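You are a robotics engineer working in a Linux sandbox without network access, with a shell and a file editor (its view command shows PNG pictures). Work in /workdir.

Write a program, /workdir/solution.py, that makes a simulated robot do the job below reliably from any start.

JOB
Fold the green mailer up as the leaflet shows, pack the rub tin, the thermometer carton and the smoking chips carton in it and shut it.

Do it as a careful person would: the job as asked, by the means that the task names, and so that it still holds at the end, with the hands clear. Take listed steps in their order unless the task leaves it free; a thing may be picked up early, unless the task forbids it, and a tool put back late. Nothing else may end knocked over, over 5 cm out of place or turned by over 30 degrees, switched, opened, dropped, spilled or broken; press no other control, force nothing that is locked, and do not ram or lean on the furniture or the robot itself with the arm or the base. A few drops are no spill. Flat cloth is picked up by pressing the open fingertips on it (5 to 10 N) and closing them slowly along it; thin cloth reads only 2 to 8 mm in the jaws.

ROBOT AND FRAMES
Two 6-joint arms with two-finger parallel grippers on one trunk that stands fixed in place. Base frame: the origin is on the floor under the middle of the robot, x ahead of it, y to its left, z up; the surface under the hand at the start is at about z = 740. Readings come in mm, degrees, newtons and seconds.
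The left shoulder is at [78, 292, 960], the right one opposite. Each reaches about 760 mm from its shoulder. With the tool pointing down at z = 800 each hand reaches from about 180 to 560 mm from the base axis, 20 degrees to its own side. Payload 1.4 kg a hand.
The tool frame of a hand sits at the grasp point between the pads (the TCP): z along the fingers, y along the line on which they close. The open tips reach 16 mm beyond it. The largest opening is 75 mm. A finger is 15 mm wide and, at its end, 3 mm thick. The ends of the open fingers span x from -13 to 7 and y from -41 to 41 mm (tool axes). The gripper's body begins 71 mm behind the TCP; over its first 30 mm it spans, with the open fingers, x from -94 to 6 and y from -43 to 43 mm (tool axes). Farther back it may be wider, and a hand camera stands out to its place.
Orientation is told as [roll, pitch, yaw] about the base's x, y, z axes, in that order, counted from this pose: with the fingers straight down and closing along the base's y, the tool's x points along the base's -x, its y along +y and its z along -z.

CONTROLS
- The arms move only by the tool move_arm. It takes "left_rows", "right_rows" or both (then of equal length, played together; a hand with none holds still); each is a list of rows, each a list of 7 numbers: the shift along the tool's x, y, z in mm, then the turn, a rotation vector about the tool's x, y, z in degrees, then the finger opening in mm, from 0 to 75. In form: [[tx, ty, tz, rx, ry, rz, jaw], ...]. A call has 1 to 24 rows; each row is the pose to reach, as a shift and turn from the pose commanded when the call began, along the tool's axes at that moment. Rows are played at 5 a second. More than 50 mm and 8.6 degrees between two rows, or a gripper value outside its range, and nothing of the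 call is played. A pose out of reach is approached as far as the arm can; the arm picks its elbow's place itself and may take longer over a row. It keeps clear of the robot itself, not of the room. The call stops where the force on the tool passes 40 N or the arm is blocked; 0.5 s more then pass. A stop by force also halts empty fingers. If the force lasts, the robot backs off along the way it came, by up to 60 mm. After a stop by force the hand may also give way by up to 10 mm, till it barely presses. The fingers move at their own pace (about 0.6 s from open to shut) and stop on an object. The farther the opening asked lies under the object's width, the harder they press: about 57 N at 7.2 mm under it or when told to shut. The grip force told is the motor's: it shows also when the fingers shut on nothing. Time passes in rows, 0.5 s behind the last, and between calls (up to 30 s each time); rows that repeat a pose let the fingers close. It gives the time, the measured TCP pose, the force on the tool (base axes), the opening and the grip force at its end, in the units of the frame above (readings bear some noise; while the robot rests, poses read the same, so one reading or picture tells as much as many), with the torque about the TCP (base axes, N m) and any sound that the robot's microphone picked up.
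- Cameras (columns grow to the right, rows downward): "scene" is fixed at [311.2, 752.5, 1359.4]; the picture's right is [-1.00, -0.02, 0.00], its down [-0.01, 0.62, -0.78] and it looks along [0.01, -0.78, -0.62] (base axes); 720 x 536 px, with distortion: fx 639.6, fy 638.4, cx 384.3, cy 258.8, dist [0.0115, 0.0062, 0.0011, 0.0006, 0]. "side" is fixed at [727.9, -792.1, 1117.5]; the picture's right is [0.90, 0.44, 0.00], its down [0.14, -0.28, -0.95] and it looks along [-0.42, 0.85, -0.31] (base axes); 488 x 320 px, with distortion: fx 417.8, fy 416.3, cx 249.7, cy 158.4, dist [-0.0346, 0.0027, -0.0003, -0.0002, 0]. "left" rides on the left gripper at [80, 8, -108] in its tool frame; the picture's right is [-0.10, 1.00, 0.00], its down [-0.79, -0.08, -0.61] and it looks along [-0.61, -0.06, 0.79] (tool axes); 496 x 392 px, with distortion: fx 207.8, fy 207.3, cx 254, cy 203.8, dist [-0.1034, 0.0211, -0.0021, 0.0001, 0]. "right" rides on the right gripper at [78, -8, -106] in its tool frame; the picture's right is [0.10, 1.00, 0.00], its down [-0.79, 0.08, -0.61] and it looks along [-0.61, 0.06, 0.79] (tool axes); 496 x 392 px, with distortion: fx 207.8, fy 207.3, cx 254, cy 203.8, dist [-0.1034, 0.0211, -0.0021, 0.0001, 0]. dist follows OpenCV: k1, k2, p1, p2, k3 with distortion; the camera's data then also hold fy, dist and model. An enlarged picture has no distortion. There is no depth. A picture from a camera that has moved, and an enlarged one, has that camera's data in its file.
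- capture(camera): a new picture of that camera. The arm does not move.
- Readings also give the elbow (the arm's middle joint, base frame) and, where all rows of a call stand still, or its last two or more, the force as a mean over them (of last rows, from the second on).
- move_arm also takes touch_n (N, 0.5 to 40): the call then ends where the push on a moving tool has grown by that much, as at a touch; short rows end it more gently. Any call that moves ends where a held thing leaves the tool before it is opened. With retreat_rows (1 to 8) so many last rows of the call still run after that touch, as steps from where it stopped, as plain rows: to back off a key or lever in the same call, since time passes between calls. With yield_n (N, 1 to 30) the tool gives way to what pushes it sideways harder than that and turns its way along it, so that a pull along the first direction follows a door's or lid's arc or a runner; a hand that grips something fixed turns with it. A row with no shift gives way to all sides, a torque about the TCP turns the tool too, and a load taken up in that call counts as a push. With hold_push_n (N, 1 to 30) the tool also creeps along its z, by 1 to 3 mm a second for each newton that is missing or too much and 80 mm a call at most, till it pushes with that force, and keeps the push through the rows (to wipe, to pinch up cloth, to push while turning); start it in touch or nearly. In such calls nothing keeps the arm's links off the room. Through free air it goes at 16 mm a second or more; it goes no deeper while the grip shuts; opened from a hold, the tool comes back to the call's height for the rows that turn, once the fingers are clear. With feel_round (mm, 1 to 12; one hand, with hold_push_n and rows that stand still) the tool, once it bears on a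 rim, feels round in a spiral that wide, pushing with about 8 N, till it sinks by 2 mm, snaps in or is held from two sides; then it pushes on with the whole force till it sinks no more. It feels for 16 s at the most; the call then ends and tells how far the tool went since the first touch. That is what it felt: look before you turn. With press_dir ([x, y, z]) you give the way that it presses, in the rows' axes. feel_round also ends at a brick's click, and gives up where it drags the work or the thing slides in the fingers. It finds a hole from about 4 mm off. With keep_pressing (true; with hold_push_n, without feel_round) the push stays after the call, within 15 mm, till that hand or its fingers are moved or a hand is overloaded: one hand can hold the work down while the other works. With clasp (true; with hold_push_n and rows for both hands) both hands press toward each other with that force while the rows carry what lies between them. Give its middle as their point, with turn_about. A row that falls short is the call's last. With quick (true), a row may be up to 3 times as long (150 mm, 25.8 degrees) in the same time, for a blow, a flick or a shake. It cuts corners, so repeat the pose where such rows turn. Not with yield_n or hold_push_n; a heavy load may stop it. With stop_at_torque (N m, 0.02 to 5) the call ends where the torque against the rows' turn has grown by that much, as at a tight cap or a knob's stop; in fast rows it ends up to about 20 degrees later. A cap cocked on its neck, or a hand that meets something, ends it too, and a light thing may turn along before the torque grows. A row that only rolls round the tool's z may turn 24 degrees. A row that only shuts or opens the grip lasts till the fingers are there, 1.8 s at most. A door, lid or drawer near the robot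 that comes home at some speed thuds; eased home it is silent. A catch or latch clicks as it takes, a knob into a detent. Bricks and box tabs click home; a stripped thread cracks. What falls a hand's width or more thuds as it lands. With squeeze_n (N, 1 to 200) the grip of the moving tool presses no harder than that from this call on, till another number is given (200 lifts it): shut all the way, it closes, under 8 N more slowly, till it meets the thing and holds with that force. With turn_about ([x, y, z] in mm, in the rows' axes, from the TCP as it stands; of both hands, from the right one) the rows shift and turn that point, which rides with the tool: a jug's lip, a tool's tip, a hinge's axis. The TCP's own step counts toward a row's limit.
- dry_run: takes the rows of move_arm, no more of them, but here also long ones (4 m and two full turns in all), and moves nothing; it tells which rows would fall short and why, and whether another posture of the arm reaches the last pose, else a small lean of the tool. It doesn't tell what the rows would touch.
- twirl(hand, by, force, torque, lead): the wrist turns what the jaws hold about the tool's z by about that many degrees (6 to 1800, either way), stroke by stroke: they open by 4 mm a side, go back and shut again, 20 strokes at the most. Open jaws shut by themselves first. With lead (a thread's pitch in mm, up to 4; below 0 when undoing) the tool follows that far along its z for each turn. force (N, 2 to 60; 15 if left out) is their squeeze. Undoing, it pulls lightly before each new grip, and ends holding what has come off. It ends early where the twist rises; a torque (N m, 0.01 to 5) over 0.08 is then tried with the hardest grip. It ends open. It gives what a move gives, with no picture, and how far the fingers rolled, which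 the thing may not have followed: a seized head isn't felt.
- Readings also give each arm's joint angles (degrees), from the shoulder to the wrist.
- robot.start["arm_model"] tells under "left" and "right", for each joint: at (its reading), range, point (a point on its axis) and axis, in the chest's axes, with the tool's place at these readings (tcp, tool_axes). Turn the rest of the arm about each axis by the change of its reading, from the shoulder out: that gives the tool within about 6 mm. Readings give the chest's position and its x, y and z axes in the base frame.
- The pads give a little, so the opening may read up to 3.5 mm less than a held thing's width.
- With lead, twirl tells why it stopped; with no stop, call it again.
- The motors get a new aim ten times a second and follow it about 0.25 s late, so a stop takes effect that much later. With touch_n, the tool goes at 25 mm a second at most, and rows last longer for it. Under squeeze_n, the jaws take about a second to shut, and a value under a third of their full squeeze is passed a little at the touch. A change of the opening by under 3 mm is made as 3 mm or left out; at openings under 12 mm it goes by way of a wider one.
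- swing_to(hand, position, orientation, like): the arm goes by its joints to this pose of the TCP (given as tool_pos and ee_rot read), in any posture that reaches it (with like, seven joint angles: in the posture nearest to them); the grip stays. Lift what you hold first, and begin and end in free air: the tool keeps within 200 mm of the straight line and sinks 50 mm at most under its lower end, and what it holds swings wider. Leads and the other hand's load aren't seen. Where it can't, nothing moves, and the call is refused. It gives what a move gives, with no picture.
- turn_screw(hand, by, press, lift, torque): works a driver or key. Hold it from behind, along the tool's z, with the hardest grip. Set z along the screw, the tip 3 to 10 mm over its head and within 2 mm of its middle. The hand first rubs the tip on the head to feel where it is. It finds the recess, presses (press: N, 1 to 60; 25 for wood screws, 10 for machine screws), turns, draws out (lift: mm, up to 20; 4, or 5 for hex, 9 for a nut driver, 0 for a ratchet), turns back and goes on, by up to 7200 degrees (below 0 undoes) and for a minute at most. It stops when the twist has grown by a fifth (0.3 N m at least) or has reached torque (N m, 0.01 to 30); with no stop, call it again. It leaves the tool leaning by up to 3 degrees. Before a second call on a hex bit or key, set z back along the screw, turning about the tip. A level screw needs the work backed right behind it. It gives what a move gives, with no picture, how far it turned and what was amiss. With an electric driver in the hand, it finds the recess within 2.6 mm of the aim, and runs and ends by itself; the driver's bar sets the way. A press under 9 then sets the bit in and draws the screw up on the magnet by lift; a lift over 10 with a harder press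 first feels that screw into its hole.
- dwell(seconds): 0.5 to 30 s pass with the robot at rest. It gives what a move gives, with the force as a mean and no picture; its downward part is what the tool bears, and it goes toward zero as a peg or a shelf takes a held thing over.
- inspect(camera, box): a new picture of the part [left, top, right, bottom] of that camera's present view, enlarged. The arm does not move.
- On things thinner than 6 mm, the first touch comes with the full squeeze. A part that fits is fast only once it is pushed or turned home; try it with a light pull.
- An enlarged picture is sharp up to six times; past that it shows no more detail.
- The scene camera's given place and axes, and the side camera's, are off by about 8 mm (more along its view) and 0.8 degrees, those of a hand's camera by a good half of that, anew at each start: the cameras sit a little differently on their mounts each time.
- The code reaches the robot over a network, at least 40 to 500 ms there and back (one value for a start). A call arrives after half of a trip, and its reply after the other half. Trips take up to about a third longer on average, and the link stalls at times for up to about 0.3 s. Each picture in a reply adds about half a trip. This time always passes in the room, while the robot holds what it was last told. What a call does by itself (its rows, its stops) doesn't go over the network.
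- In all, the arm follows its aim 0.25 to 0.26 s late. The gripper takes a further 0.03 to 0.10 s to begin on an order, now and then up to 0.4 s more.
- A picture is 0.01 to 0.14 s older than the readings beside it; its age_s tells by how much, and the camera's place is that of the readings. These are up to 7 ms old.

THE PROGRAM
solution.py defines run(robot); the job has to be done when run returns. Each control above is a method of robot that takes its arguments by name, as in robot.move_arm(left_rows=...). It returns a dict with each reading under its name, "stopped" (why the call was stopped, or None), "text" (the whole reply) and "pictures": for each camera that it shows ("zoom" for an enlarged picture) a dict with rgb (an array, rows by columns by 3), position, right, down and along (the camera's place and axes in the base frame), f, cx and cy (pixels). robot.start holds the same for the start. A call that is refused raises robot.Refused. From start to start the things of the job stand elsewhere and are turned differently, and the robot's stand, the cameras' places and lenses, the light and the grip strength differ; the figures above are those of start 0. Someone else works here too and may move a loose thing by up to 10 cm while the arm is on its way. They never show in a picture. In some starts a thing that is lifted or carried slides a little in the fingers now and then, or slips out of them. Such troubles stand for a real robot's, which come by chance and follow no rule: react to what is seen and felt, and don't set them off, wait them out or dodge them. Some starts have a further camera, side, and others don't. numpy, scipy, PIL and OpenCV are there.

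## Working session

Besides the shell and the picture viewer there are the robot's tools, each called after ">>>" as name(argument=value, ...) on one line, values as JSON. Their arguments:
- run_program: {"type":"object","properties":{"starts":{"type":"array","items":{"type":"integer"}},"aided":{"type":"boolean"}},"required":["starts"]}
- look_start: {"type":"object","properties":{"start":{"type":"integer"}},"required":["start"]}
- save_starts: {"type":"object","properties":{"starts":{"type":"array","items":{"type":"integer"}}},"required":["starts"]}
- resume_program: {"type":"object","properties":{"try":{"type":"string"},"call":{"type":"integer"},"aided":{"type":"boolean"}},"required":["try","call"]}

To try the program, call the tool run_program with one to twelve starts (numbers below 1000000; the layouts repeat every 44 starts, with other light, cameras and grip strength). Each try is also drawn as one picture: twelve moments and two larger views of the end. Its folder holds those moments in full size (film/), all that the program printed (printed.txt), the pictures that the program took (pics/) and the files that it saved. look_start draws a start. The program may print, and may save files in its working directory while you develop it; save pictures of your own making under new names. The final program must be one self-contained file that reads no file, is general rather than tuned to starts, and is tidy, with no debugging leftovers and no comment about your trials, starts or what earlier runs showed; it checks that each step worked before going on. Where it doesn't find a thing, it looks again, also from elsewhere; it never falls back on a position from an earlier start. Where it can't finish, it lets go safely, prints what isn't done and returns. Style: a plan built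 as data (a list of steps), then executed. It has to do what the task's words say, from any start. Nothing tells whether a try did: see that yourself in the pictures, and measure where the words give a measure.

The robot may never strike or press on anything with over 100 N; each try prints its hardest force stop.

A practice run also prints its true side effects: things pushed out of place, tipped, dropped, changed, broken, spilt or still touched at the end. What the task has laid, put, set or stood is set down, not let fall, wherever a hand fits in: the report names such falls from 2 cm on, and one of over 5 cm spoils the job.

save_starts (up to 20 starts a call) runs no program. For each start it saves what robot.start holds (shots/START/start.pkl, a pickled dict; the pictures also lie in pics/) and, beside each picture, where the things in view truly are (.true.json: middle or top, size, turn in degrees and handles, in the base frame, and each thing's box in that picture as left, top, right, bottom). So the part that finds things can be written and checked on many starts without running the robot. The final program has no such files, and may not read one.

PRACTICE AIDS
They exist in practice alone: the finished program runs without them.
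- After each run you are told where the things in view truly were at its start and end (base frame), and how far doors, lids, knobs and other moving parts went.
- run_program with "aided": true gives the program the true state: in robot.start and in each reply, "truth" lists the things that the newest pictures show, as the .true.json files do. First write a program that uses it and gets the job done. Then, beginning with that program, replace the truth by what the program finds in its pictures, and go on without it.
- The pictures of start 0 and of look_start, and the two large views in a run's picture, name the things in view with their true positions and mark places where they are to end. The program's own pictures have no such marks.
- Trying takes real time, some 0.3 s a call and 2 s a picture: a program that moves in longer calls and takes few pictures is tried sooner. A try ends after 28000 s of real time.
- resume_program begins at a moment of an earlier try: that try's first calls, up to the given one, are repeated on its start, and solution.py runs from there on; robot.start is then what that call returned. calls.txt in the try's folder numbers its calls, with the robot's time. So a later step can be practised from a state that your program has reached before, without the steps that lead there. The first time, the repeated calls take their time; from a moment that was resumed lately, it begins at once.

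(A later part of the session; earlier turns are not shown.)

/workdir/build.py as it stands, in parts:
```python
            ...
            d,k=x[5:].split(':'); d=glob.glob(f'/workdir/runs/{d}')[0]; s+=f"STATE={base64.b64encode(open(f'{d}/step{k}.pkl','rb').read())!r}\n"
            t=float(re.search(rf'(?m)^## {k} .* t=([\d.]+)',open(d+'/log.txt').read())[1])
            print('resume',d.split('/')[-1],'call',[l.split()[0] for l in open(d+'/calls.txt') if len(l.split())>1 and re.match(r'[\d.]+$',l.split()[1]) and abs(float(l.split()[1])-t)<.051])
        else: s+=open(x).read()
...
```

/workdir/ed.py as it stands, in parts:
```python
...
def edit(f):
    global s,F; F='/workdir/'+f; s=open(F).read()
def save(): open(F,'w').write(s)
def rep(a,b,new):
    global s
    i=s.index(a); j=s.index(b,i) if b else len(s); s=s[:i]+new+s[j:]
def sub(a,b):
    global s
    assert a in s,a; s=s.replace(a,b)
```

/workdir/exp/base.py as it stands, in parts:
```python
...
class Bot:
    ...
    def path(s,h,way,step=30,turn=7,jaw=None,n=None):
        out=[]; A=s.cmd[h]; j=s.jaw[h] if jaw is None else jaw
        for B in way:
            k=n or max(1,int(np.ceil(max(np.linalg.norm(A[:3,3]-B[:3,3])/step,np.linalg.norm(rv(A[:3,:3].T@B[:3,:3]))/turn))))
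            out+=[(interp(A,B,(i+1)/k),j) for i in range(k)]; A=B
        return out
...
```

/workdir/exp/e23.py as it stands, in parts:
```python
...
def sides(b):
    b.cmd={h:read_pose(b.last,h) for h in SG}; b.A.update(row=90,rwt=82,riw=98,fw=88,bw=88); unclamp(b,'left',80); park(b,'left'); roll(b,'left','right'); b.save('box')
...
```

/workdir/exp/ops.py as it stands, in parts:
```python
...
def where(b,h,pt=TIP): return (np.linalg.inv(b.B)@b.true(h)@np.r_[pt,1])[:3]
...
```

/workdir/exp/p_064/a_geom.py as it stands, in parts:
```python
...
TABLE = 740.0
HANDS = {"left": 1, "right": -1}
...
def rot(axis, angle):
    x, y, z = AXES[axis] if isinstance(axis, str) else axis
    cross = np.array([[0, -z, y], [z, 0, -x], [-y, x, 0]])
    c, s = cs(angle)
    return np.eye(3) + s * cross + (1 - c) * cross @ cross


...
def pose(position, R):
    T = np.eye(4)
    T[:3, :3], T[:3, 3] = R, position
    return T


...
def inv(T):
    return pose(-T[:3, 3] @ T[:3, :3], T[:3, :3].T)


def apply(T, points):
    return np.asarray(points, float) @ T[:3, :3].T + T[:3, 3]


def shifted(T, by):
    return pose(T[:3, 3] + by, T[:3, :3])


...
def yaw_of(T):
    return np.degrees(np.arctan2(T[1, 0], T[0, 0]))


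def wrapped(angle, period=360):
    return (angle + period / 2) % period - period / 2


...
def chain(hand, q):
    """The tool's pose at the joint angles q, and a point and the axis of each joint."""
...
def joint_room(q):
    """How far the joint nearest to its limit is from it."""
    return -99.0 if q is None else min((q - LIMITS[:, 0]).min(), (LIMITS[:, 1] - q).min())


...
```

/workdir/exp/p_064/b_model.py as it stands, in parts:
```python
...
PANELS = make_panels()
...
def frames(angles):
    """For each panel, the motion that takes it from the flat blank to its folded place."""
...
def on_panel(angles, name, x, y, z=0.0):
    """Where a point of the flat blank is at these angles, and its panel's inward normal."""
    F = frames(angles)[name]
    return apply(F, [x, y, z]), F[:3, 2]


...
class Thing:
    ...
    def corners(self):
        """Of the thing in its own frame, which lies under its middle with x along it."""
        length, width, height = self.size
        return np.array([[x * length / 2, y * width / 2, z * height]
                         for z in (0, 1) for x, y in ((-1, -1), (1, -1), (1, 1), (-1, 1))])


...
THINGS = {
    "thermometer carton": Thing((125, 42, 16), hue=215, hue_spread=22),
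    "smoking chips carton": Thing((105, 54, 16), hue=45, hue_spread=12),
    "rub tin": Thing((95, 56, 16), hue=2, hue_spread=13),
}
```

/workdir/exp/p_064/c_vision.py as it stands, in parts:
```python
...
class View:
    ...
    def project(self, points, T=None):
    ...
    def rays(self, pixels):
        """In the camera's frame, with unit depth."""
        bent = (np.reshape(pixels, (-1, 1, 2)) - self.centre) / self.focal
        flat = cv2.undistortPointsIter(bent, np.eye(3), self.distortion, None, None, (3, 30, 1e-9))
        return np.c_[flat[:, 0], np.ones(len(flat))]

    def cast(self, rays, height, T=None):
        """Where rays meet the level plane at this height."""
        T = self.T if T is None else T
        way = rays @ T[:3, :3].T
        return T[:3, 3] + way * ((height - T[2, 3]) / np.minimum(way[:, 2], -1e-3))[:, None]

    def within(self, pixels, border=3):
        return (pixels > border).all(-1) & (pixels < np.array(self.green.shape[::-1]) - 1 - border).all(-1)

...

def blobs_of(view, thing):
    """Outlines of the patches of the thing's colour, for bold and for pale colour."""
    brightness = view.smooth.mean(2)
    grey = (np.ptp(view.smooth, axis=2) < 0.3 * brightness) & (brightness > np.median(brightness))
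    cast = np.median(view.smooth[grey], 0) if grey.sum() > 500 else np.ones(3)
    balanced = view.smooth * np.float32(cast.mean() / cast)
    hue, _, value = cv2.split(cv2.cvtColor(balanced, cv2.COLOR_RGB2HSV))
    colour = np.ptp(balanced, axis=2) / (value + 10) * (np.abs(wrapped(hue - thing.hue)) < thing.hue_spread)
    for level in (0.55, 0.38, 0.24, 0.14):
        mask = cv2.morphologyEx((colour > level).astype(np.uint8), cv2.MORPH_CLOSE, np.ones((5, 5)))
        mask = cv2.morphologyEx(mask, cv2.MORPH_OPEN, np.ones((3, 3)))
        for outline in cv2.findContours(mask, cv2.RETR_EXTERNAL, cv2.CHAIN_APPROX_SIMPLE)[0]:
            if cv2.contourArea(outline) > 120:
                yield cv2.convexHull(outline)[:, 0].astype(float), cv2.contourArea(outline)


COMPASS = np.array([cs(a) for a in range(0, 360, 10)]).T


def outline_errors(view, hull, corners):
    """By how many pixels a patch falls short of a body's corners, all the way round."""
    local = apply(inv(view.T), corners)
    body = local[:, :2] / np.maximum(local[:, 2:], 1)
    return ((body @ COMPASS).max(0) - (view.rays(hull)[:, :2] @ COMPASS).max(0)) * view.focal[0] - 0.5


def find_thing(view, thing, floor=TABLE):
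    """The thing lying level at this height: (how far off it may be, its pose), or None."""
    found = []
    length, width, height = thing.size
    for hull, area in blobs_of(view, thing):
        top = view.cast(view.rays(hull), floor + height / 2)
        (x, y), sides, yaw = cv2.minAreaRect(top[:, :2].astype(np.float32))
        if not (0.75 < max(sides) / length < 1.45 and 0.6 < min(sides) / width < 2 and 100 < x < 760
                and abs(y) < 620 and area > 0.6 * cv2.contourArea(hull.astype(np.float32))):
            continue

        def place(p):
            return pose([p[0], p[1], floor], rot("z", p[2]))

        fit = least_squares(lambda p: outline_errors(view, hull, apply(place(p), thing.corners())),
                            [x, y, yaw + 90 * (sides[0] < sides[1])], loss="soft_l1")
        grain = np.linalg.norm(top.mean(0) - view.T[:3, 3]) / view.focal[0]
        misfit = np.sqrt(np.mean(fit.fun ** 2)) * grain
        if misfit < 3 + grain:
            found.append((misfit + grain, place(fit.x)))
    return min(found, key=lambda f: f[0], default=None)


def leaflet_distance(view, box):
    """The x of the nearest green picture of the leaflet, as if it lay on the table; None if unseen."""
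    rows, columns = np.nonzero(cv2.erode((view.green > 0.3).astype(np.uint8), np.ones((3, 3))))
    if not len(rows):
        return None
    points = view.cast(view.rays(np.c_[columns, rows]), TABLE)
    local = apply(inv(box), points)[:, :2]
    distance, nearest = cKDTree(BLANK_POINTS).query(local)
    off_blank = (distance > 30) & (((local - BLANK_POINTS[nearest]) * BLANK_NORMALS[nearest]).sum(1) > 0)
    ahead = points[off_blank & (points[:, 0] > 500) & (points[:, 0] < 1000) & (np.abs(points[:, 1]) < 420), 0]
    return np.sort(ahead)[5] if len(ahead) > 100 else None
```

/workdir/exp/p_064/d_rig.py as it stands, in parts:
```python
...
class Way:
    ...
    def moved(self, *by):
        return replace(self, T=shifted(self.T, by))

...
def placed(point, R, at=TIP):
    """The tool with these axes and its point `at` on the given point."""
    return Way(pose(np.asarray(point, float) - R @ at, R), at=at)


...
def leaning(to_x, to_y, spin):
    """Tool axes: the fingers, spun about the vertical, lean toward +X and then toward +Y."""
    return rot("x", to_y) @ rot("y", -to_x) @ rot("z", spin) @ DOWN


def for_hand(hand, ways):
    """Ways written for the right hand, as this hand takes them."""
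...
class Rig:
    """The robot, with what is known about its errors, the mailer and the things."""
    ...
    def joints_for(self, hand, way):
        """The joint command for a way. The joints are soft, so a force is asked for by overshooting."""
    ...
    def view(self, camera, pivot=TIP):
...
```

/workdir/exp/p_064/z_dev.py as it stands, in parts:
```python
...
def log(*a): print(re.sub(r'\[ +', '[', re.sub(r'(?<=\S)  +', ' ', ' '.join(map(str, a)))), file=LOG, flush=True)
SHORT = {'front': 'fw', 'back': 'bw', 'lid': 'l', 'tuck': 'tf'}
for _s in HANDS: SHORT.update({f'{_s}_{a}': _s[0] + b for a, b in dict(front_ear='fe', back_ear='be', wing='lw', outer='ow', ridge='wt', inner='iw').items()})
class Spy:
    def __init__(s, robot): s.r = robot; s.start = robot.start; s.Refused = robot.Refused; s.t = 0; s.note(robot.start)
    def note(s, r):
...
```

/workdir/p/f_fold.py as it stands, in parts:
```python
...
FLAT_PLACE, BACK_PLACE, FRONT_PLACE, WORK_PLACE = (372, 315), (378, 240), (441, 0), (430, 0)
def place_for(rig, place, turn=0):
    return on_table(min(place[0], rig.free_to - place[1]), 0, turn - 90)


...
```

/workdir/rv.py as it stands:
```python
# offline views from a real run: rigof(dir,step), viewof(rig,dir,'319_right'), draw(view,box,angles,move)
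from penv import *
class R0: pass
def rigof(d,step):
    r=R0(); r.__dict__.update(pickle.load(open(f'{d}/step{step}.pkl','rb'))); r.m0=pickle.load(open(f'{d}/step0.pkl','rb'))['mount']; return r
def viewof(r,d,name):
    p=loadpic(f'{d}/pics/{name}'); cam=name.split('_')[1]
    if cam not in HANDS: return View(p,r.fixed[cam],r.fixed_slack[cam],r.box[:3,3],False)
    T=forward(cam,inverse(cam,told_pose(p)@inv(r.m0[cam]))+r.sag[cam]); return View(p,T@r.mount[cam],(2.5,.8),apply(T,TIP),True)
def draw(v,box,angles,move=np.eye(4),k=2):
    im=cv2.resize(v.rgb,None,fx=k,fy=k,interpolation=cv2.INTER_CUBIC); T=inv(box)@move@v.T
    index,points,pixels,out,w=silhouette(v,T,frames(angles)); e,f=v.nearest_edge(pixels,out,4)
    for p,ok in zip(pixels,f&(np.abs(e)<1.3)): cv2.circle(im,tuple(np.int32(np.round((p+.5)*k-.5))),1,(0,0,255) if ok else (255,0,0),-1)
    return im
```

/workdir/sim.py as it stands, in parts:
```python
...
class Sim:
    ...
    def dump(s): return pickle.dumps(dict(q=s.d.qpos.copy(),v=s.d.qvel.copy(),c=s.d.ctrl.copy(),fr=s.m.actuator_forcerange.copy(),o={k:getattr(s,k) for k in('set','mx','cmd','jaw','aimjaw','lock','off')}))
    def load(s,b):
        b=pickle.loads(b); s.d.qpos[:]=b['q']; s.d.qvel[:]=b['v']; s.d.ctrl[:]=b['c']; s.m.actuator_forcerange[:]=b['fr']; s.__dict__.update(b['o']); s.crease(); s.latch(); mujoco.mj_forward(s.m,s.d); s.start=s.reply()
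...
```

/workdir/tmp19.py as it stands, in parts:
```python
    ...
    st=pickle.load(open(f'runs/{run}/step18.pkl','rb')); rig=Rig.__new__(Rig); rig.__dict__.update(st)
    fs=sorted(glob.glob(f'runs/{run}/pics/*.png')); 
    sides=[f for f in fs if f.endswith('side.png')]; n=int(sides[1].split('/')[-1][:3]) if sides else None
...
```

View /workdir/g.png

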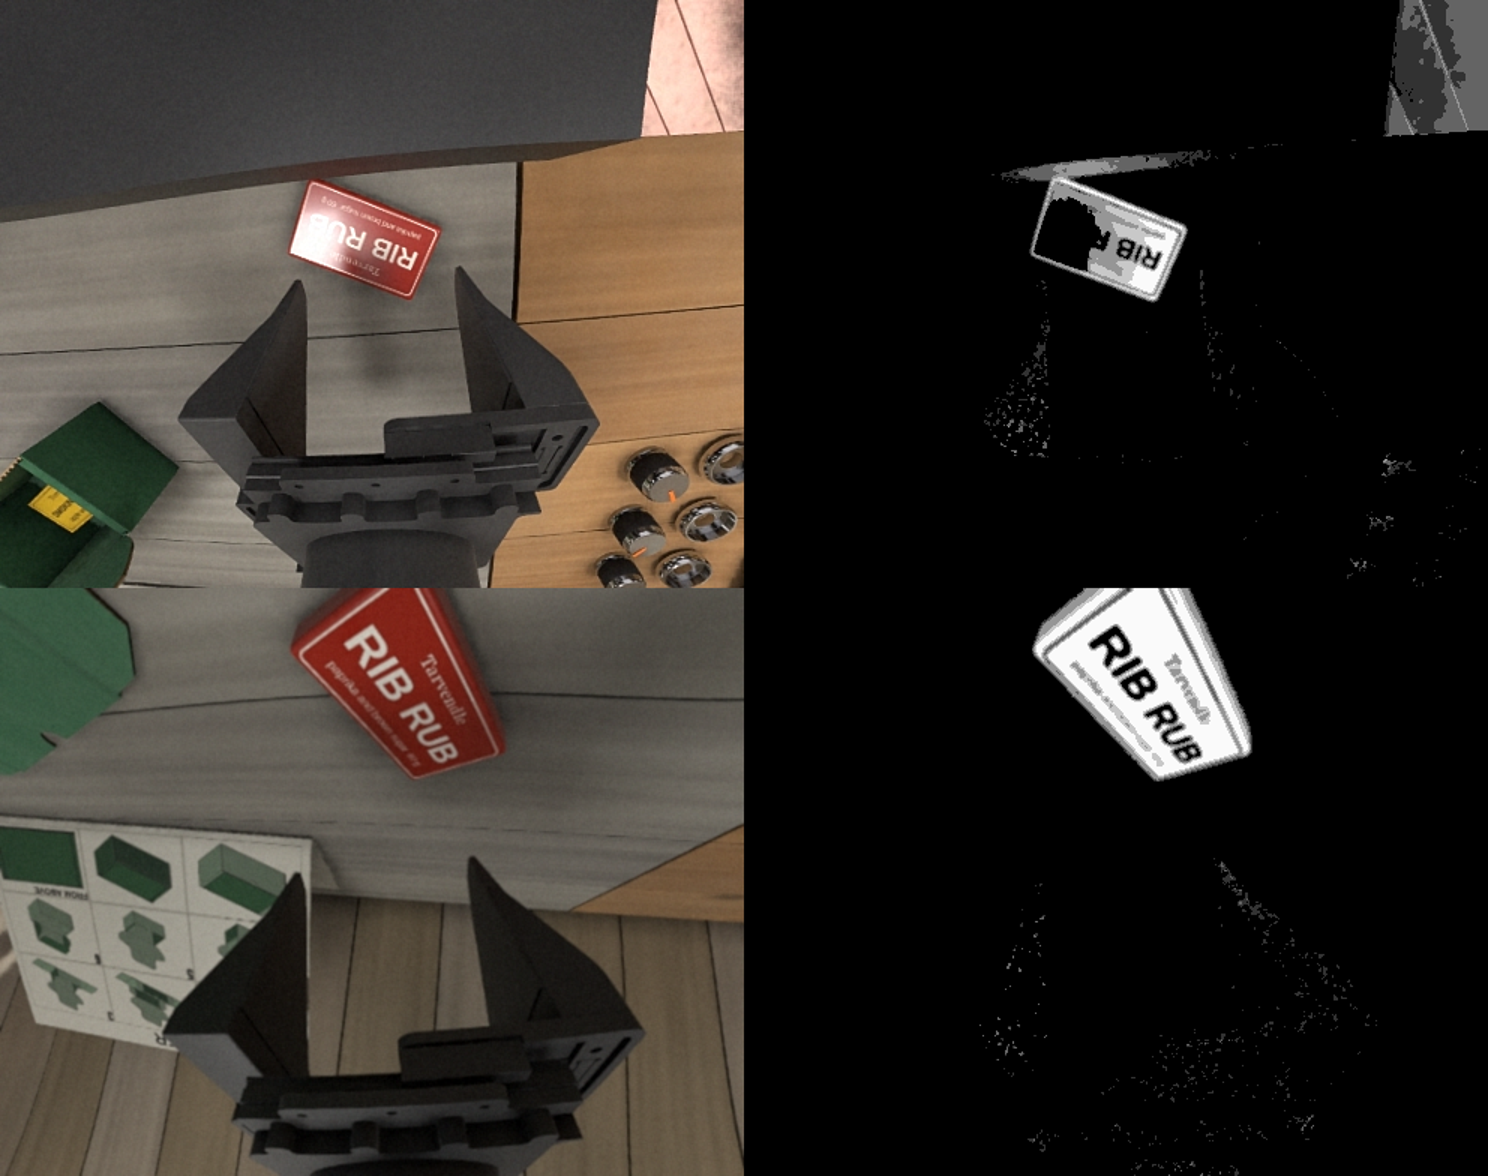

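```bash
cd /workdir && cat tmp12.py | head -30; cat > tmp31.py <<'E'
from rv import *
r=rigof('runs/064_start39',13); rig=Rig.__new__(Rig); rig.__dict__.update(r.__dict__)
def housing(hand,q):
    origin, axis = chain(hand, q)[1][4]; out = axis * HANDS[hand]
    return np.array([origin + d * out + 37 * rot(out, a) @ chain(hand, q)[1][3][1] for a in range(0, 360, 20) for d in (40,60,80,105)])
F=frames(dict(back=90,lid=0,tuck=0))
lid=np.array([(x,58,z) for x in range(-90,91,5) for z in range(70,250,4)])
print([ (n,np.round(apply(F[n],np.c_[np.array(PANELS[n].outline),np.zeros(len(PANELS[n].outline))])).tolist()) for n in ('tuck',)] if hasattr(PANELS['tuck'],'outline') else PANELS['tuck'])
for hand,turn in (('left',0),('right',0),('left',38),('right',-38)):
  for dx in (0,15):
    rig.box=shifted(place_for(rig,WORK_PLACE,turn),[dx,0,0])
    o=[]
    for x,tilt in ((50,30),(50,35),(50,40),(45,45),(40,52)):
        way=for_hand(hand,placed(on_panel({"front":90},"front",x,-98,1.5)[0],leaning(-tilt,0,180)))
        ds=[]
        for up in (0,30,60):
            q=rig.joints_for(hand,way.moved(0,0,up)); P=apply(inv(rig.box),housing(hand,q+rig.sag[hand])); ds.append(cKDTree(lid).query(P)[0].min())
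            if up==0: P0=P; jr=joint_room(q)
        o.append(f"{tilt}: {min(ds):.0f} (Ymax {P0[:,1].max():.0f} |X|min {np.abs(P0[:,0]).min():.0f} Zmin {P0[:,2].min():.0f} jr {jr:.0f})")
    print(hand,turn,rig.box[:2,3].round(),' '.join(o))
E
python3 tmp31.py; sed -n '/^def get_under_side/,$p' p/f_fold.py
```

```text
exec(open('penv.py').read())
def room(hand,box,way):
    T=box@way.T; q=inverse(hand,T)
    if q is None: return 'far'
    q=q-USUAL_SAG; r=np.minimum(q-LIMITS[:,0],LIMITS[:,1]-q)
    P=[(x,y,z) for x in(-95,6) for y in(-43,43) for z in(-71,-101)]+[(x,y,-108) for x in (65,100) for y in(-26,12)]
    B=apply(T,P)
    return f'{r.min():.0f}J{r.argmin()+1}/z{B[:,2].min()-740:.0f}/x{B[:,0].min():.0f}'
for wall,flap,X,Y,xs in (('back','right_wing',121,180,(290,376)),('front','right_front_ear',129,-86,(430,))):
 for slant in (-25,0,25):
  for bx in xs:
    box=on_table(bx,0,-90)
    print(wall,slant,bx,[room('right',box,on_flap({wall:a,flap:f},flap,X,Y,slant)) for a,f in ((0,30),(15,28),(35,15),(55,0),(75,-15),(95,-15))])
print(on_flap({'right_wing':0},'right_wing',120,180,25).T[:3,:3])
[('tuck', [[78.0, 53.0, 172.0], [77.0, 53.0, 218.0], [76.0, 53.0, 226.0], [71.0, 53.0, 233.0], [65.0, 53.0, 237.0], [57.0, 53.0, 239.0], [-57.0, 53.0, 239.0], [-65.0, 53.0, 237.0], [-71.0, 53.0, 233.0], [-76.0, 53.0, 226.0], [-77.0, 53.0, 218.0], [-78.0, 53.0, 172.0]])]
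left 0 [430.   0.] 30: 4 (Ymax 54 |X|min 17 Zmin 204 jr 60) 35: 4 (Ymax 54 |X|min 35 Zmin 201 jr 59) 40: 9 (Ymax 55 |X|min 53 Zmin 196 jr 55) 45: 11 (Ymax 55 |X|min 65 Zmin 191 jr 50) 52: 19 (Ymax 54 |X|min 83 Zmin 181 jr 44)
left 0 [445.   0.] 30: 4 (Ymax 55 |X|min 18 Zmin 204 jr 59) 35: 3 (Ymax 55 |X|min 37 Zmin 200 jr 58) 40: 9 (Ymax 55 |X|min 55 Zmin 196 jr 55) 45: 12 (Ymax 55 |X|min 66 Zmin 190 jr 50) 52: 19 (Ymax 54 |X|min 84 Zmin 180 jr 43)
right 0 [430.   0.] 30: 3 (Ymax 56 |X|min 19 Zmin 205 jr 63) 35: 2 (Ymax 56 |X|min 37 Zmin 202 jr 58) 40: 8 (Ymax 57 |X|min 55 Zmin 197 jr 54) 45: 12 (Ymax 56 |X|min 67 Zmin 192 jr 49) 52: 19 (Ymax 56 |X|min 85 Zmin 182 jr 42)
right 0 [445.   0.] 30: 1 (Ymax 57 |X|min 20 Zmin 205 jr 62) 35: 3 (Ymax 57 |X|min 39 Zmin 201 jr 58) 40: 7 (Ymax 57 |X|min 57 Zmin 197 jr 53) 45: 11 (Ymax 57 |X|min 68 Zmin 191 jr 49) 52: 18 (Ymax 56 |X|min 86 Zmin 181 jr 42)
left 38 [430.   0.] 30: 66 (Ymax -3 |X|min 1 Zmin 216 jr 59) 35: 66 (Ymax -3 |X|min 11 Zmin 215 jr 52) 40: 66 (Ymax -3 |X|min 29 Zmin 213 jr 47) 45: 66 (Ymax -4 |X|min 42 Zmin 210 jr 43) 52: 68 (Ymax -5 |X|min 63 Zmin 203 jr 37)
left 38 [445.   0.] 30: 64 (Ymax -1 |X|min 0 Zmin 215 jr 62) 35: 65 (Ymax -1 |X|min 11 Zmin 215 jr 55) 40: 65 (Ymax -1 |X|min 29 Zmin 213 jr 50) 45: 65 (Ymax -2 |X|min 42 Zmin 210 jr 45) 52: 66 (Ymax -3 |X|min 63 Zmin 203 jr 40)
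right -38 [430.   0.] 30: 64 (Ymax -0 |X|min 0 Zmin 217 jr 57) 35: 64 (Ymax -0 |X|min 11 Zmin 216 jr 51) 40: 64 (Ymax -1 |X|min 29 Zmin 214 jr 45) 45: 64 (Ymax -1 |X|min 43 Zmin 211 jr 41) 52: 66 (Ymax -3 |X|min 63 Zmin 204 jr 36)
right -38 [445.   0.] 30: 62 (Ymax 2 |X|min 0 Zmin 217 jr 60) 35: 62 (Ymax 2 |X|min 12 Zmin 216 jr 54) 40: 62 (Ymax 1 |X|min 30 Zmin 214 jr 48) 45: 62 (Ymax 1 |X|min 43 Zmin 211 jr 44) 52: 64 (Ymax -1 |X|min 63 Zmin 204 jr 39)
def get_under_side(rig, hand):
    """The holding hand tips the box, so that this hand's fingers can slide under the flat side."""
    holder = OTHER[hand]
    edge = np.array([-93.0 * HANDS[holder], 0, 0])
    level = replace(rig.now(holder), T=rig.goal[holder].T)

    def tipped(angle):
        return replace(level, T=turned(rot("y", -angle * HANDS[holder]), edge) @ level.T)

    def flat_hand(x, z):
        return placed([x, 0, z], rot("z", -10) @ leaning(-60, 0, 90))

    rig.go(holder, [level, tipped(4.5), tipped(9)], step=8)
    rig.as_right(hand, [flat_hand(275, 90), flat_hand(265, 12)], jaw=0, squeeze_n=40, hold=1)
    #D trace(rig, "tipped", hand)
    rig.as_right(hand, flat_hand(220, 9), step=15, hold=1)
    held = replace(level, at=apply(inv(level.T), edge + [0, -50, 0]))
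    rig.go(holder, [tipped(4.5), level, held.pressing(14)], step=8, hold=1)


def take_curled_side(rig, hand, outer, bend):
    """Takes a side that has sprung back between the fingers and stands it up. Gives the stage of the roll."""
    stage = np.interp(bend, [key[2] for key in ROLL[6:]], [key[0] for key in ROLL[6:]])
    way = rolling(stage).pressing(0)

    def at(angle):
        return replace(way, T=turned(rot("y", 90 - angle), np.array([93.2, 0, 1.5])) @ way.T)

    wide = at(outer).opened(min(75, way.jaw + 24))
    rig.as_right(hand, [wide.moved(*(-60 * wide.T[:3, 2])), wide], step=20, hold=1)
    rig.as_right(hand, [at(angle) for angle in np.linspace(outer, 90, 6)], step=10, hold=1)
    return stage


def seat_tab(rig, hand):
    """Squeezes the rolled side flat and presses it down, harder each time, till its tab has clicked home."""
    here = replace(rig.now(hand), at=rig.goal[hand].at)
    for squeeze, push in ((8, 12), (14, 20), (20, 25)):
        rig.go(hand, here, jaw=0, squeeze_n=squeeze, hold=5)
        rig.go(hand, here.pressing(push), step=5, hold=2)
        #D trace(rig, f"seat {push}", hand)
        if rig.clicks > rig.clicks_before[hand]:
            break
    rig.go(hand, here, step=8)
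    rig.go(hand, here, jaw=40, hold=2)
    rig.go(hand, here.moved(0, -30, 90))


def roll_side(rig, hand):
    """Raises a side's outer wall and rolls its inner wall over the ears, till the tab sits in its slot."""
    holder = OTHER[hand]
    outer, ridge, inner = creases = [f"{hand}_{part}" for part in ("outer", "ridge", "inner")]
    shapes = [dict(zip(creases, angles))
              for angles in ((90, 82, 98), (0, 0, 0), (45, 10, 10), (35, 50, 60), (55, 40, 70))]
    if hand in rig.clicks_before:
        park(rig, *HANDS)
        rig.look(*HANDS, "scene", guesses=[{**shape, "back": back} for shape in shapes for back in (90, 72)],
                 front=4, back=6, lid=3, **dict.fromkeys(creases, 10))
    if rig.clicks == rig.clicks_before.setdefault(hand, rig.clicks):
        straighten_back(rig)
        clamp_front(rig, holder, 14)
        rig.look(hand, slack=(6, 3), front=2, back=2, **dict.fromkeys(creases, 3))
        stage = 0
        if rig.angles[ridge] + rig.angles[inner] > 60:
            stage = take_curled_side(rig, hand, rig.angles[outer], rig.angles[ridge] + rig.angles[inner])
        else:
            get_under_side(rig, hand)
        for part in np.array_split(np.linspace(stage, 10, 31)[1:], 3):
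            rig.as_right(hand, [rolling(stage) for stage in part], step=14, hold=1)
            #D trace(rig, f"roll {part[-1]:.0f}", hand)
        seat_tab(rig, hand)
        park(rig, hand)
        unclamp(rig, holder)
    if rig.clicks == rig.clicks_before[hand]:
        raise Trouble(f"the {hand} side did not lock")
    rig.angles.update(shapes[0])
```

```bash
cd /workdir && grep -n "LIMITS\|USUAL_SAG =\|STIFFNESS =" p/*.py | head; grep -n "is None" p/*.py; cat ed.py; sed -n 84,100p p/b_model.py
```

```text
p/a_geom.py:108:LIMITS = np.array([[-148, 173], [-88, 118], [2, 175], [-88, 88], [2, 178], [-118, 118]], float)
p/a_geom.py:110:STIFFNESS = np.array([75, 75, 75, 12, 10, 9.0])  # N m per radian
p/a_geom.py:111:USUAL_SAG = np.array([0, -2, 1, -2, 0, 0.0])  # true joint angles less their readings
p/a_geom.py:154:    return -99.0 if q is None else min((q - LIMITS[:, 0]).min(), (LIMITS[:, 1] - q).min())
p/a_geom.py:154:    return -99.0 if q is None else min((q - LIMITS[:, 0]).min(), (LIMITS[:, 1] - q).min())
p/b_model.py:61:        if panel.parent is None:
p/c_vision.py:29:        local = apply(inv(self.T if T is None else T), points)
p/c_vision.py:46:        T = self.T if T is None else T
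p/c_vision.py:74:    return [] if name is None else [name] + carried_by(PANELS[name].parent)
p/d_rig.py:110:        if q is None:
p/d_rig.py:128:        start, opening, rows = self.command[hand], self.jaw[hand] if jaw is None else jaw, []
p/d_rig.py:130:            end, last_opening = forward(hand, self.nearest_joints(hand, way)), opening if way.jaw is None else way.jaw
p/f_fold.py:463:        if top is None:
p/g_lid.py:100:        if seconds is None:
p/g_things.py:132:    if place is None:
p/g_things.py:163:    if ways is None:
p/g_things.py:191:    return grasp if found is None else replace(grasp, off_centre=found[1][0, 3] - place[0, 3])
p/g_things.py:198:        if grasp is None:
p/g_things.py:270:        name = min(in_way, key=lambda n: grasp_for(rig, n, rig.things[n]) is None)
p/g_things.py:287:        if place is None:
# exec(open('/workdir/ed.py').read()) ; edit(f); sub(a,b); rep(a,b,new); save()
def edit(f):
    global s,F; F='/workdir/'+f; s=open(F).read()
def save(): open(F,'w').write(s)
def rep(a,b,new):
    global s
    i=s.index(a); j=s.index(b,i) if b else len(s); s=s[:i]+new+s[j:]
def sub(a,b):
    global s
    assert a in s,a; s=s.replace(a,b)


@dataclass
class Thing:
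    size: tuple
    hue: float
    hue_spread: float

    def corners(self):
        """Of the thing in its own frame, which lies under its middle with x along it."""
        length, width, height = self.size
        return np.array([[x * length / 2, y * width / 2, z * height]
                         for z in (0, 1) for x, y in ((-1, -1), (1, -1), (1, 1), (-1, 1))])


# In the order of packing: the narrowest goes lowest, where the fingers have least room.
THINGS = {
```

```bash
cd /workdir && cp p/c_vision.py exp/c_vision_064.py && python3 - <<'E'
exec(open('/workdir/ed.py').read())
edit('p/c_vision.py')
rep('''        for outline in cv2.findContours(mask, cv2.RETR_EXTERNAL''','COMPASS =','''        for outline in outlines_of(mask):
            if cv2.contourArea(outline) > 120:
                yield outline
                yield from without_spurs(outline, mask.shape)


''')
sub('''def blobs_of(view, thing):''','''def outlines_of(mask):
    return cv2.findContours(mask, cv2.RETR_EXTERNAL, cv2.CHAIN_APPROX_SIMPLE)[0]


def without_spurs(outline, shape):
    """What is left of a patch without the thin streaks, such as reflections, that hang on it."""
    patch = cv2.drawContours(np.zeros(shape, np.uint8), [outline], 0, 1, cv2.FILLED)
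    depth = cv2.distanceTransform(patch, cv2.DIST_L2, 5)
    radius = 0.3 * depth.max()
    kept = patch & (cv2.distanceTransform(np.uint8(depth < radius), cv2.DIST_L2, 5) < 1.5 * radius)
    return outlines_of(kept) if kept.sum() < 0.98 * patch.sum() else ()


def blobs_of(view, thing):''')
rep('def outline_errors','def leaflet_distance','''def outline_errors(view, hull, corners):
    """By how many pixels a patch falls short of a body's corners, all round but where the picture ends."""
    local = apply(inv(view.T), corners)
    body, patch = local[:, :2] / np.maximum(local[:, 2:], 1) @ COMPASS, view.rays(hull)[:, :2] @ COMPASS
    errors = (body.max(0) - patch.max(0)) * view.focal[0] - 0.5
    return np.where(view.within(hull[patch.argmax(0)], 1), errors, np.minimum(errors, 0.05 * errors))


def find_thing(view, thing, floor=TABLE):
    """The thing lying level at this height: (how far off it may be, its pose), or None."""
    found = []
    length, width, height = thing.size
    for outline in blobs_of(view, thing):
        hull = cv2.convexHull(outline)[:, 0].astype(np.float32)
        top = view.cast(view.rays(hull), floor + height / 2)
        (x, y), sides, yaw = cv2.minAreaRect(top[:, :2].astype(np.float32))
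        if not (0.75 < max(sides) / length < 1.45 and 0.6 < min(sides) / width < 2 and 100 < x < 760
                and abs(y) < 560 and cv2.contourArea(outline) > 0.6 * cv2.contourArea(hull)):
            continue

        def place(p):
            return pose([p[0], p[1], floor], rot("z", p[2]))

        fit = least_squares(lambda p: outline_errors(view, hull, apply(place(p), thing.corners())),
                            [x, y, yaw + 90 * (sides[0] < sides[1])], loss="soft_l1")
        grain = np.linalg.norm(top.mean(0) - view.T[:3, 3]) / view.focal[0]
        misfit = np.sqrt(np.mean(fit.fun ** 2)) * grain + 1.5 * (not view.within(hull, 1).all())
        if misfit < 3 + grain:
            found.append((misfit + grain + view.slack[0] / 2, place(fit.x)))
    return min(found, key=lambda f: f[0], default=None)


''')
save()
E
cat penv.py; cat > tmp32.py <<'E'
# old vs new find_thing on the real runs' pictures
from rv import *
import glob,os,re,sys
old={**globals()}; src=open('exp/c_vision_064.py').read(); exec(src[src.index('def blobs_of'):src.index('def leaflet_distance')],old)
out=[]
for d in sys.argv[2:]:
    first=open(d+'/log.txt').readline()
    if not first.startswith('## 0'): continue
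    T={m[0]:[int(v) for v in m[1].split(',')] for m in re.findall(r'(the|smo|rub)=([-\d,]+)',first)}
    if not os.path.exists(d+'/step3.pkl') or not T: continue
    r=rigof(d,3); t4=[float(l.split()[1]) for l in open(d+'/calls.txt') if l.split()[0].isdigit()]
    for f in sorted(glob.glob(d+'/pics/*.png'))[4:36]:
        n=os.path.basename(f)[:-4]
        if 'zoom' in n: continue
        v=viewof(r,d,n)
        for name in THINGS:
            a,b=old['find_thing'](v,THINGS[name]),find_thing(v,THINGS[name]); t=T[name[:3]]
            e=lambda f: None if f is None else (round(f[0],1),round(np.hypot(*(f[1][:2,3]-t[:2]))),round(abs(wrapped(yaw_of(f[1])-t[3],180))))
            out.append((d,n,name,e(a),e(b)))
pickle.dump(out,open(sys.argv[1],'wb'))
E
(time python3 tmp32.py o1.pkl runs/061_start* runs/062_start*) 2>&1 | grep real & (python3 tmp32.py o2.pkl runs/063_start* runs/064_start*); wait
python3 - <<'E'
import pickle
o=pickle.load(open('/workdir/o1.pkl','rb'))+pickle.load(open('/workdir/o2.pkl','rb'))
def c(e): return 'none' if e is None else 'good' if e[1]<=18 and e[2]<=6 else 'near' if e[1]<45 else 'far'
from collections import Counter
print(len(o),Counter((c(a),c(b)) for *_,a,b in o))
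for d,n,name,a,b in o:
    if c(b) in('far','near') and c(a)!=c(b) or c(a)=='good' and c(b)!='good': print(d[5:],n,name[:3],a and tuple(map(float,a)),b and tuple(map(float,b)))
E
```

```text
import glob,re,json,time,pickle,sys
def source(dev=True,files=None):
    s=''.join(open(f).read() for f in sorted(glob.glob('/workdir/p/[a-h]_*.py')))
    return re.sub(r'(?m)^(\s*)#D ?',r'\1',s) if dev else re.sub(r'(?m)^ *#D.*\n','',s)
exec(compile(source(False),'prog','exec'))
np.set_printoptions(precision=1,suppress=True,linewidth=200)
from util import loadpic,truth
real	2m59.957s
1632 Counter({('good', 'good'): 764, ('none', 'none'): 639, ('none', 'good'): 80, ('near', 'near'): 70, ('far', 'far'): 48, ('none', 'near'): 13, ('none', 'far'): 12, ('near', 'good'): 6})
061_start0 015_right smo None (6.1, 19.0, 2.0)
061_start0 034_right rub None (10.4, 18.0, 13.0)
061_start0 055_right smo None (9.1, 225.0, 35.0)
061_start0 059_right smo None (9.2, 226.0, 36.0)
061_start0 080_left smo None (6.0, 229.0, 36.0)
061_start12 015_right rub None (6.7, 29.0, 2.0)
061_start12 017_left rub None (6.4, 20.0, 2.0)
061_start12 056_scene the None (6.6, 224.0, 70.0)
061_start12 060_scene the None (6.6, 224.0, 70.0)
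061_start23 082_right rub None (9.3, 215.0, 15.0)
061_start38 061_side rub None (6.2, 197.0, 16.0)
062_start10 015_right smo None (8.9, 17.0, 59.0)
062_start10 030_right smo None (10.9, 15.0, 20.0)
062_start26 018_right rub None (9.5, 15.0, 23.0)
064_start0 015_right smo None (6.2, 19.0, 0.0)
064_start0 025_right rub None (10.4, 18.0, 13.0)
064_start0 056_right smo None (9.2, 226.0, 37.0)
064_start0 060_right smo None (9.3, 227.0, 35.0)
064_start12 015_right rub None (8.7, 21.0, 30.0)
064_start12 017_left rub None (6.5, 20.0, 0.0)
064_start12 059_scene the None (6.5, 225.0, 70.0)
064_start12 063_scene the None (6.5, 225.0, 70.0)
064_start24 060_scene the None (5.6, 147.0, 31.0)
064_start35 002_left the None (9.1, 22.0, 2.0)
064_start35 033_left the None (8.4, 19.0, 3.0)
```

```bash
cd /workdir && cat > tmp33.py <<'E'
from rv import *
from PIL import Image
ims=[]
for d,s,n,name in (('062_start10',3,'015_right',1),('064_start12',3,'015_right',2),('062_start26',3,'018_right',2),('064_start0',3,'025_right',2),('064_start39',20,'883_left',2),('064_start39',20,'885_left',2),('064_start35',3,'245_left',2),('062_start10',3,'030_right',1)):
    d='runs/'+d; r=rigof(d,s); v=viewof(r,d,n); th=list(THINGS.values())[name]; t=time.time(); f=find_thing(v,th); im=v.rgb.copy()
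    if f: cv2.polylines(im,[cv2.convexHull(np.int32(v.project(apply(f[1],th.corners()))))],True,(0,255,255),1); print(d,n,round(f[0],1),f[1][:2,3],round(yaw_of(f[1])),round(time.time()-t,2))
    ims.append(im)
Image.fromarray(np.vstack([np.hstack(ims[:4]),np.hstack(ims[4:])])).save('g.png')
E
python3 tmp33.py
```

```text
runs/062_start10 015_right 8.9 [556.8 387.2] 57 0.1
runs/064_start12 015_right 8.7 [574.2 443. ] 125 0.08
runs/062_start26 018_right 9.5 [292.9 484.6] 25 0.08
runs/064_start0 025_right 10.4 [354.9 315.9] 29 0.09
runs/064_start39 885_left 6.3 [189.3 328. ] 64 0.07
runs/064_start35 245_left 4.8 [642.7 146.5] 27 0.09
runs/062_start10 030_right 10.9 [557.3 377. ] 96 0.1
```

View /workdir/g.png

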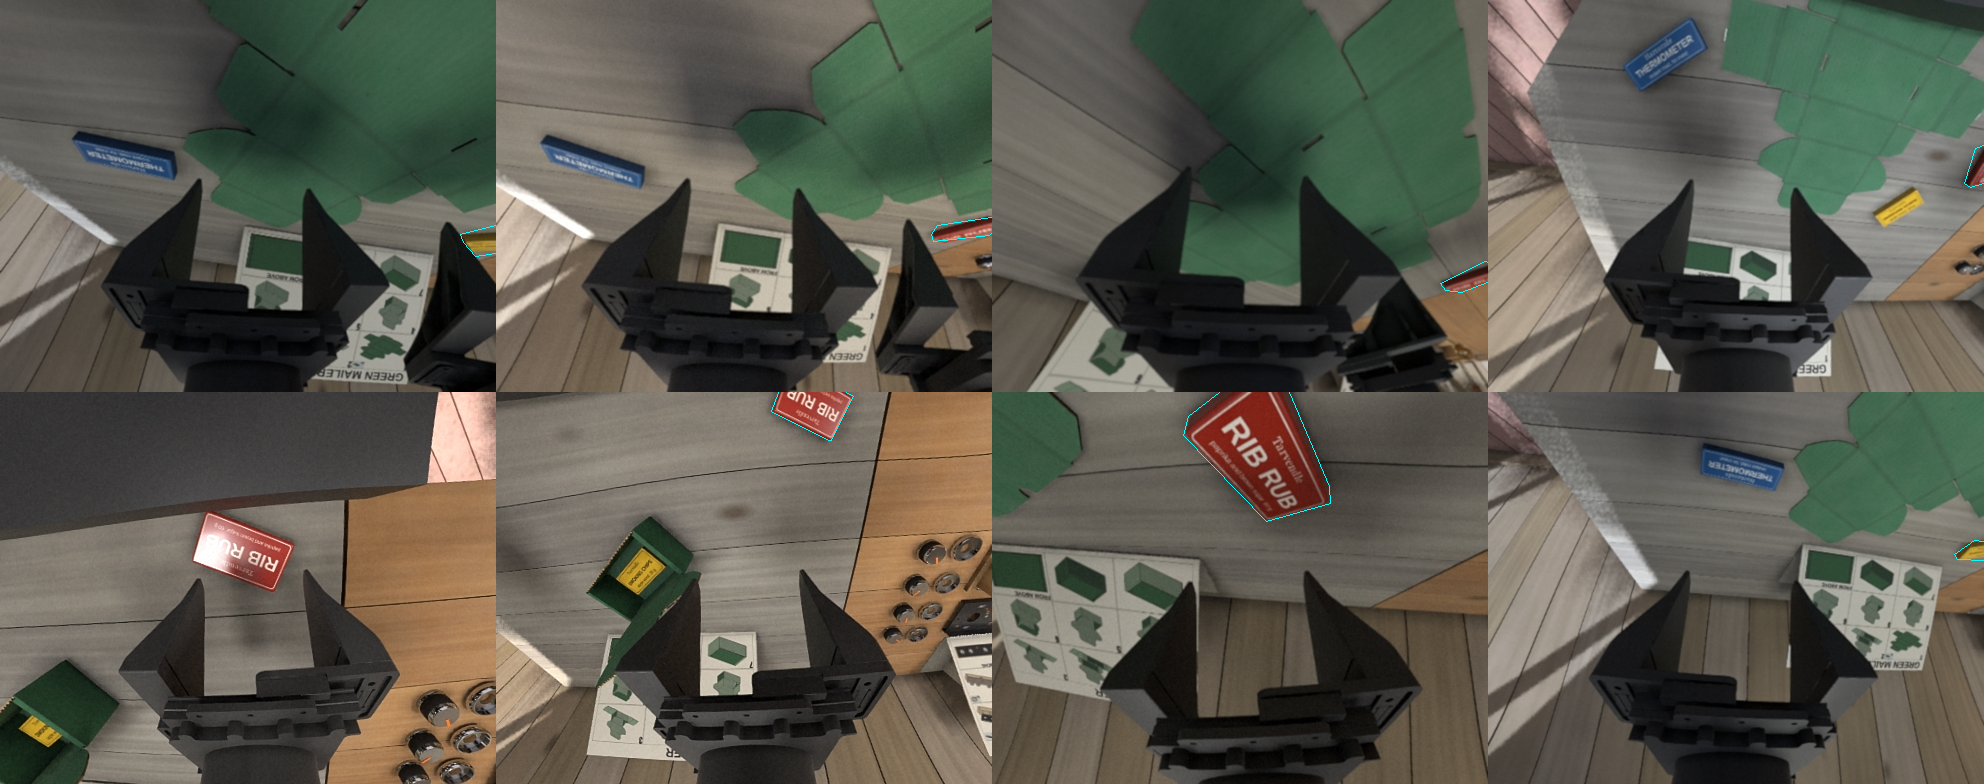

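```bash
cd /workdir && cat > tmp34.py <<'E'
from rv import *
from PIL import Image
d='runs/064_start39'; r=rigof(d,20); view=viewof(r,d,'883_left'); thing=THINGS['rub tin']; ims=[]
for o in blobs_of(view,thing):
    hull=cv2.convexHull(o)[:,0].astype(np.float32); top=view.cast(view.rays(hull),TABLE+8); (x,y),sides,yaw=cv2.minAreaRect(top[:,:2].astype(np.float32))
    if abs(x-200)>60 or abs(y-330)>60: continue
    fit = least_squares(lambda p: outline_errors(view, hull, apply(pose([p[0],p[1],TABLE],rot('z',p[2])), thing.corners())),[x, y, yaw + 90 * (sides[0] < sides[1])], loss="soft_l1")
    print(np.round([x,y,*sides]),round(cv2.contourArea(o)/cv2.contourArea(hull),2),fit.x,np.sqrt(np.mean(fit.fun**2)),np.linalg.norm(top.mean(0) - view.T[:3, 3]) / view.focal[0])
    im=view.rgb.copy(); cv2.drawContours(im,[o],0,(0,255,255),1); ims.append(im[80:220,140:330])
Image.fromarray(np.hstack(ims)).resize((len(ims)*285,210)).save('g.png')
E
python3 tmp34.py
```

```text
[198. 351.  28.  52.] 0.6 [220.8 352.1 168.9] 27.249091539815524 1.081642668028502
[213. 348.  19.  21.] 0.85 [257.1 338.2 182.7] 41.08294334383919 1.0920638337209645
[186. 356.  28.  26.] 0.77 [219.  365.5  39.8] 38.25132767461959 1.073101830380777
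[194. 340.  60.  57.] 0.71 [202.8 352.9  60.3] 17.468195332634952 1.0782642645596292
[176. 327. 100.  80.] 0.64 [179.7 327.3  52.5] 6.032761267483639 1.0692117023242844
[192. 335.  72.  59.] 0.87 [197.6 344.5  61.5] 12.914122110621312 1.0720680099268494
[144. 298.  25.  23.] 0.88 [183.2 290.1 138.4] 42.85346644044708 1.0919563261478071
[182. 323. 110. 101.] 0.58 [164.6 321.7  86.6] 11.502290305445216 1.0694626083707297
[181. 321. 115.  67.] 0.71 [179.7 325.6  53.5] 6.279034010986155 1.0701214118586149
```

View /workdir/g.png

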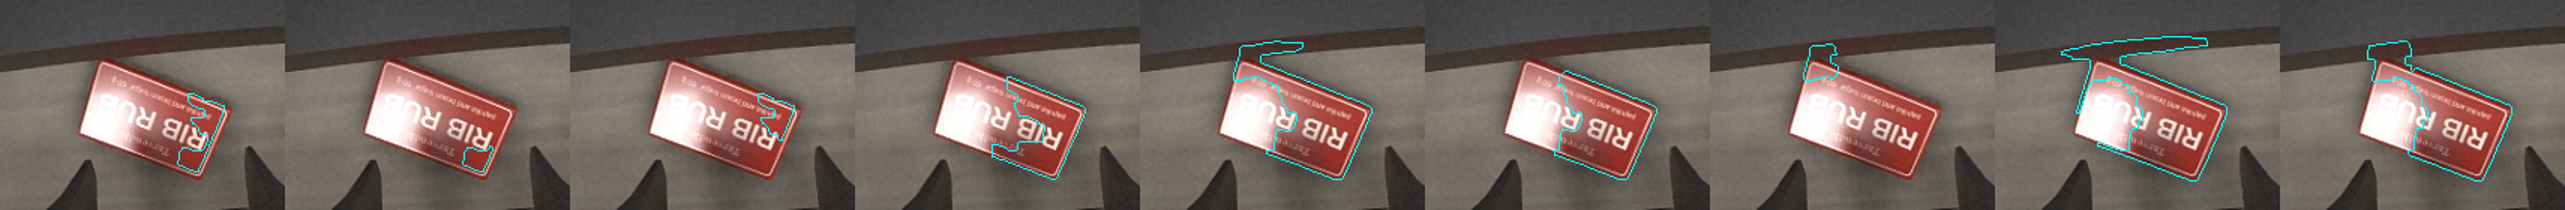

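```bash
cd /workdir && python3 - <<'E'
exec(open('/workdir/ed.py').read())
edit('p/c_vision.py')
sub('''        mask = cv2.morphologyEx(mask, cv2.MORPH_OPEN, np.ones((3, 3)))
''','''        mask = cv2.drawContours(mask, outlines_of(mask), -1, 1, cv2.FILLED)  # print and glare leave holes
        mask = cv2.morphologyEx(mask, cv2.MORPH_OPEN, np.ones((3, 3)))
''')
sub("radius = 0.3 * depth.max()","radius = 0.4 * depth.max()")
save()
E
python3 tmp34.py; python3 tmp33.py | grep 883
```

```text
[198. 351.  28.  52.] 0.6 [220.8 352.1 168.9] 27.249091539815524 1.081642668028502
[216. 348.  19.  18.] 0.89 [258.7 345.   16.4] 41.51203021491443 1.092890659064768
[186. 356.  28.  25.] 0.78 [217.9 369.8  49.2] 38.9245889867874 1.0730248340927082
[194. 340.  60.  57.] 0.71 [202.8 352.9  60.3] 17.468195332634952 1.0782642645596292
[195. 342.  55.  57.] 0.78 [212.5 333.6 153.9] 20.241540315298604 1.0775891513371834
[176. 327. 100.  80.] 0.84 [181.9 323.1  60.7] 4.4233971989441 1.073527474704558
[183. 324.  99.  64.] 0.94 [184.1 323.2  62.4] 1.1844079257323972 1.0756164536471151
[181. 323. 111. 100.] 0.75 [164.4 318.8  88.5] 11.91017273095156 1.071425946684297
[182. 322. 105.  67.] 0.92 [183.  322.8  61.5] 1.9104479267093886 1.0743454134415522
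runs/064_start39 883_left 3.6 [184.1 323.2] 62 0.08
```

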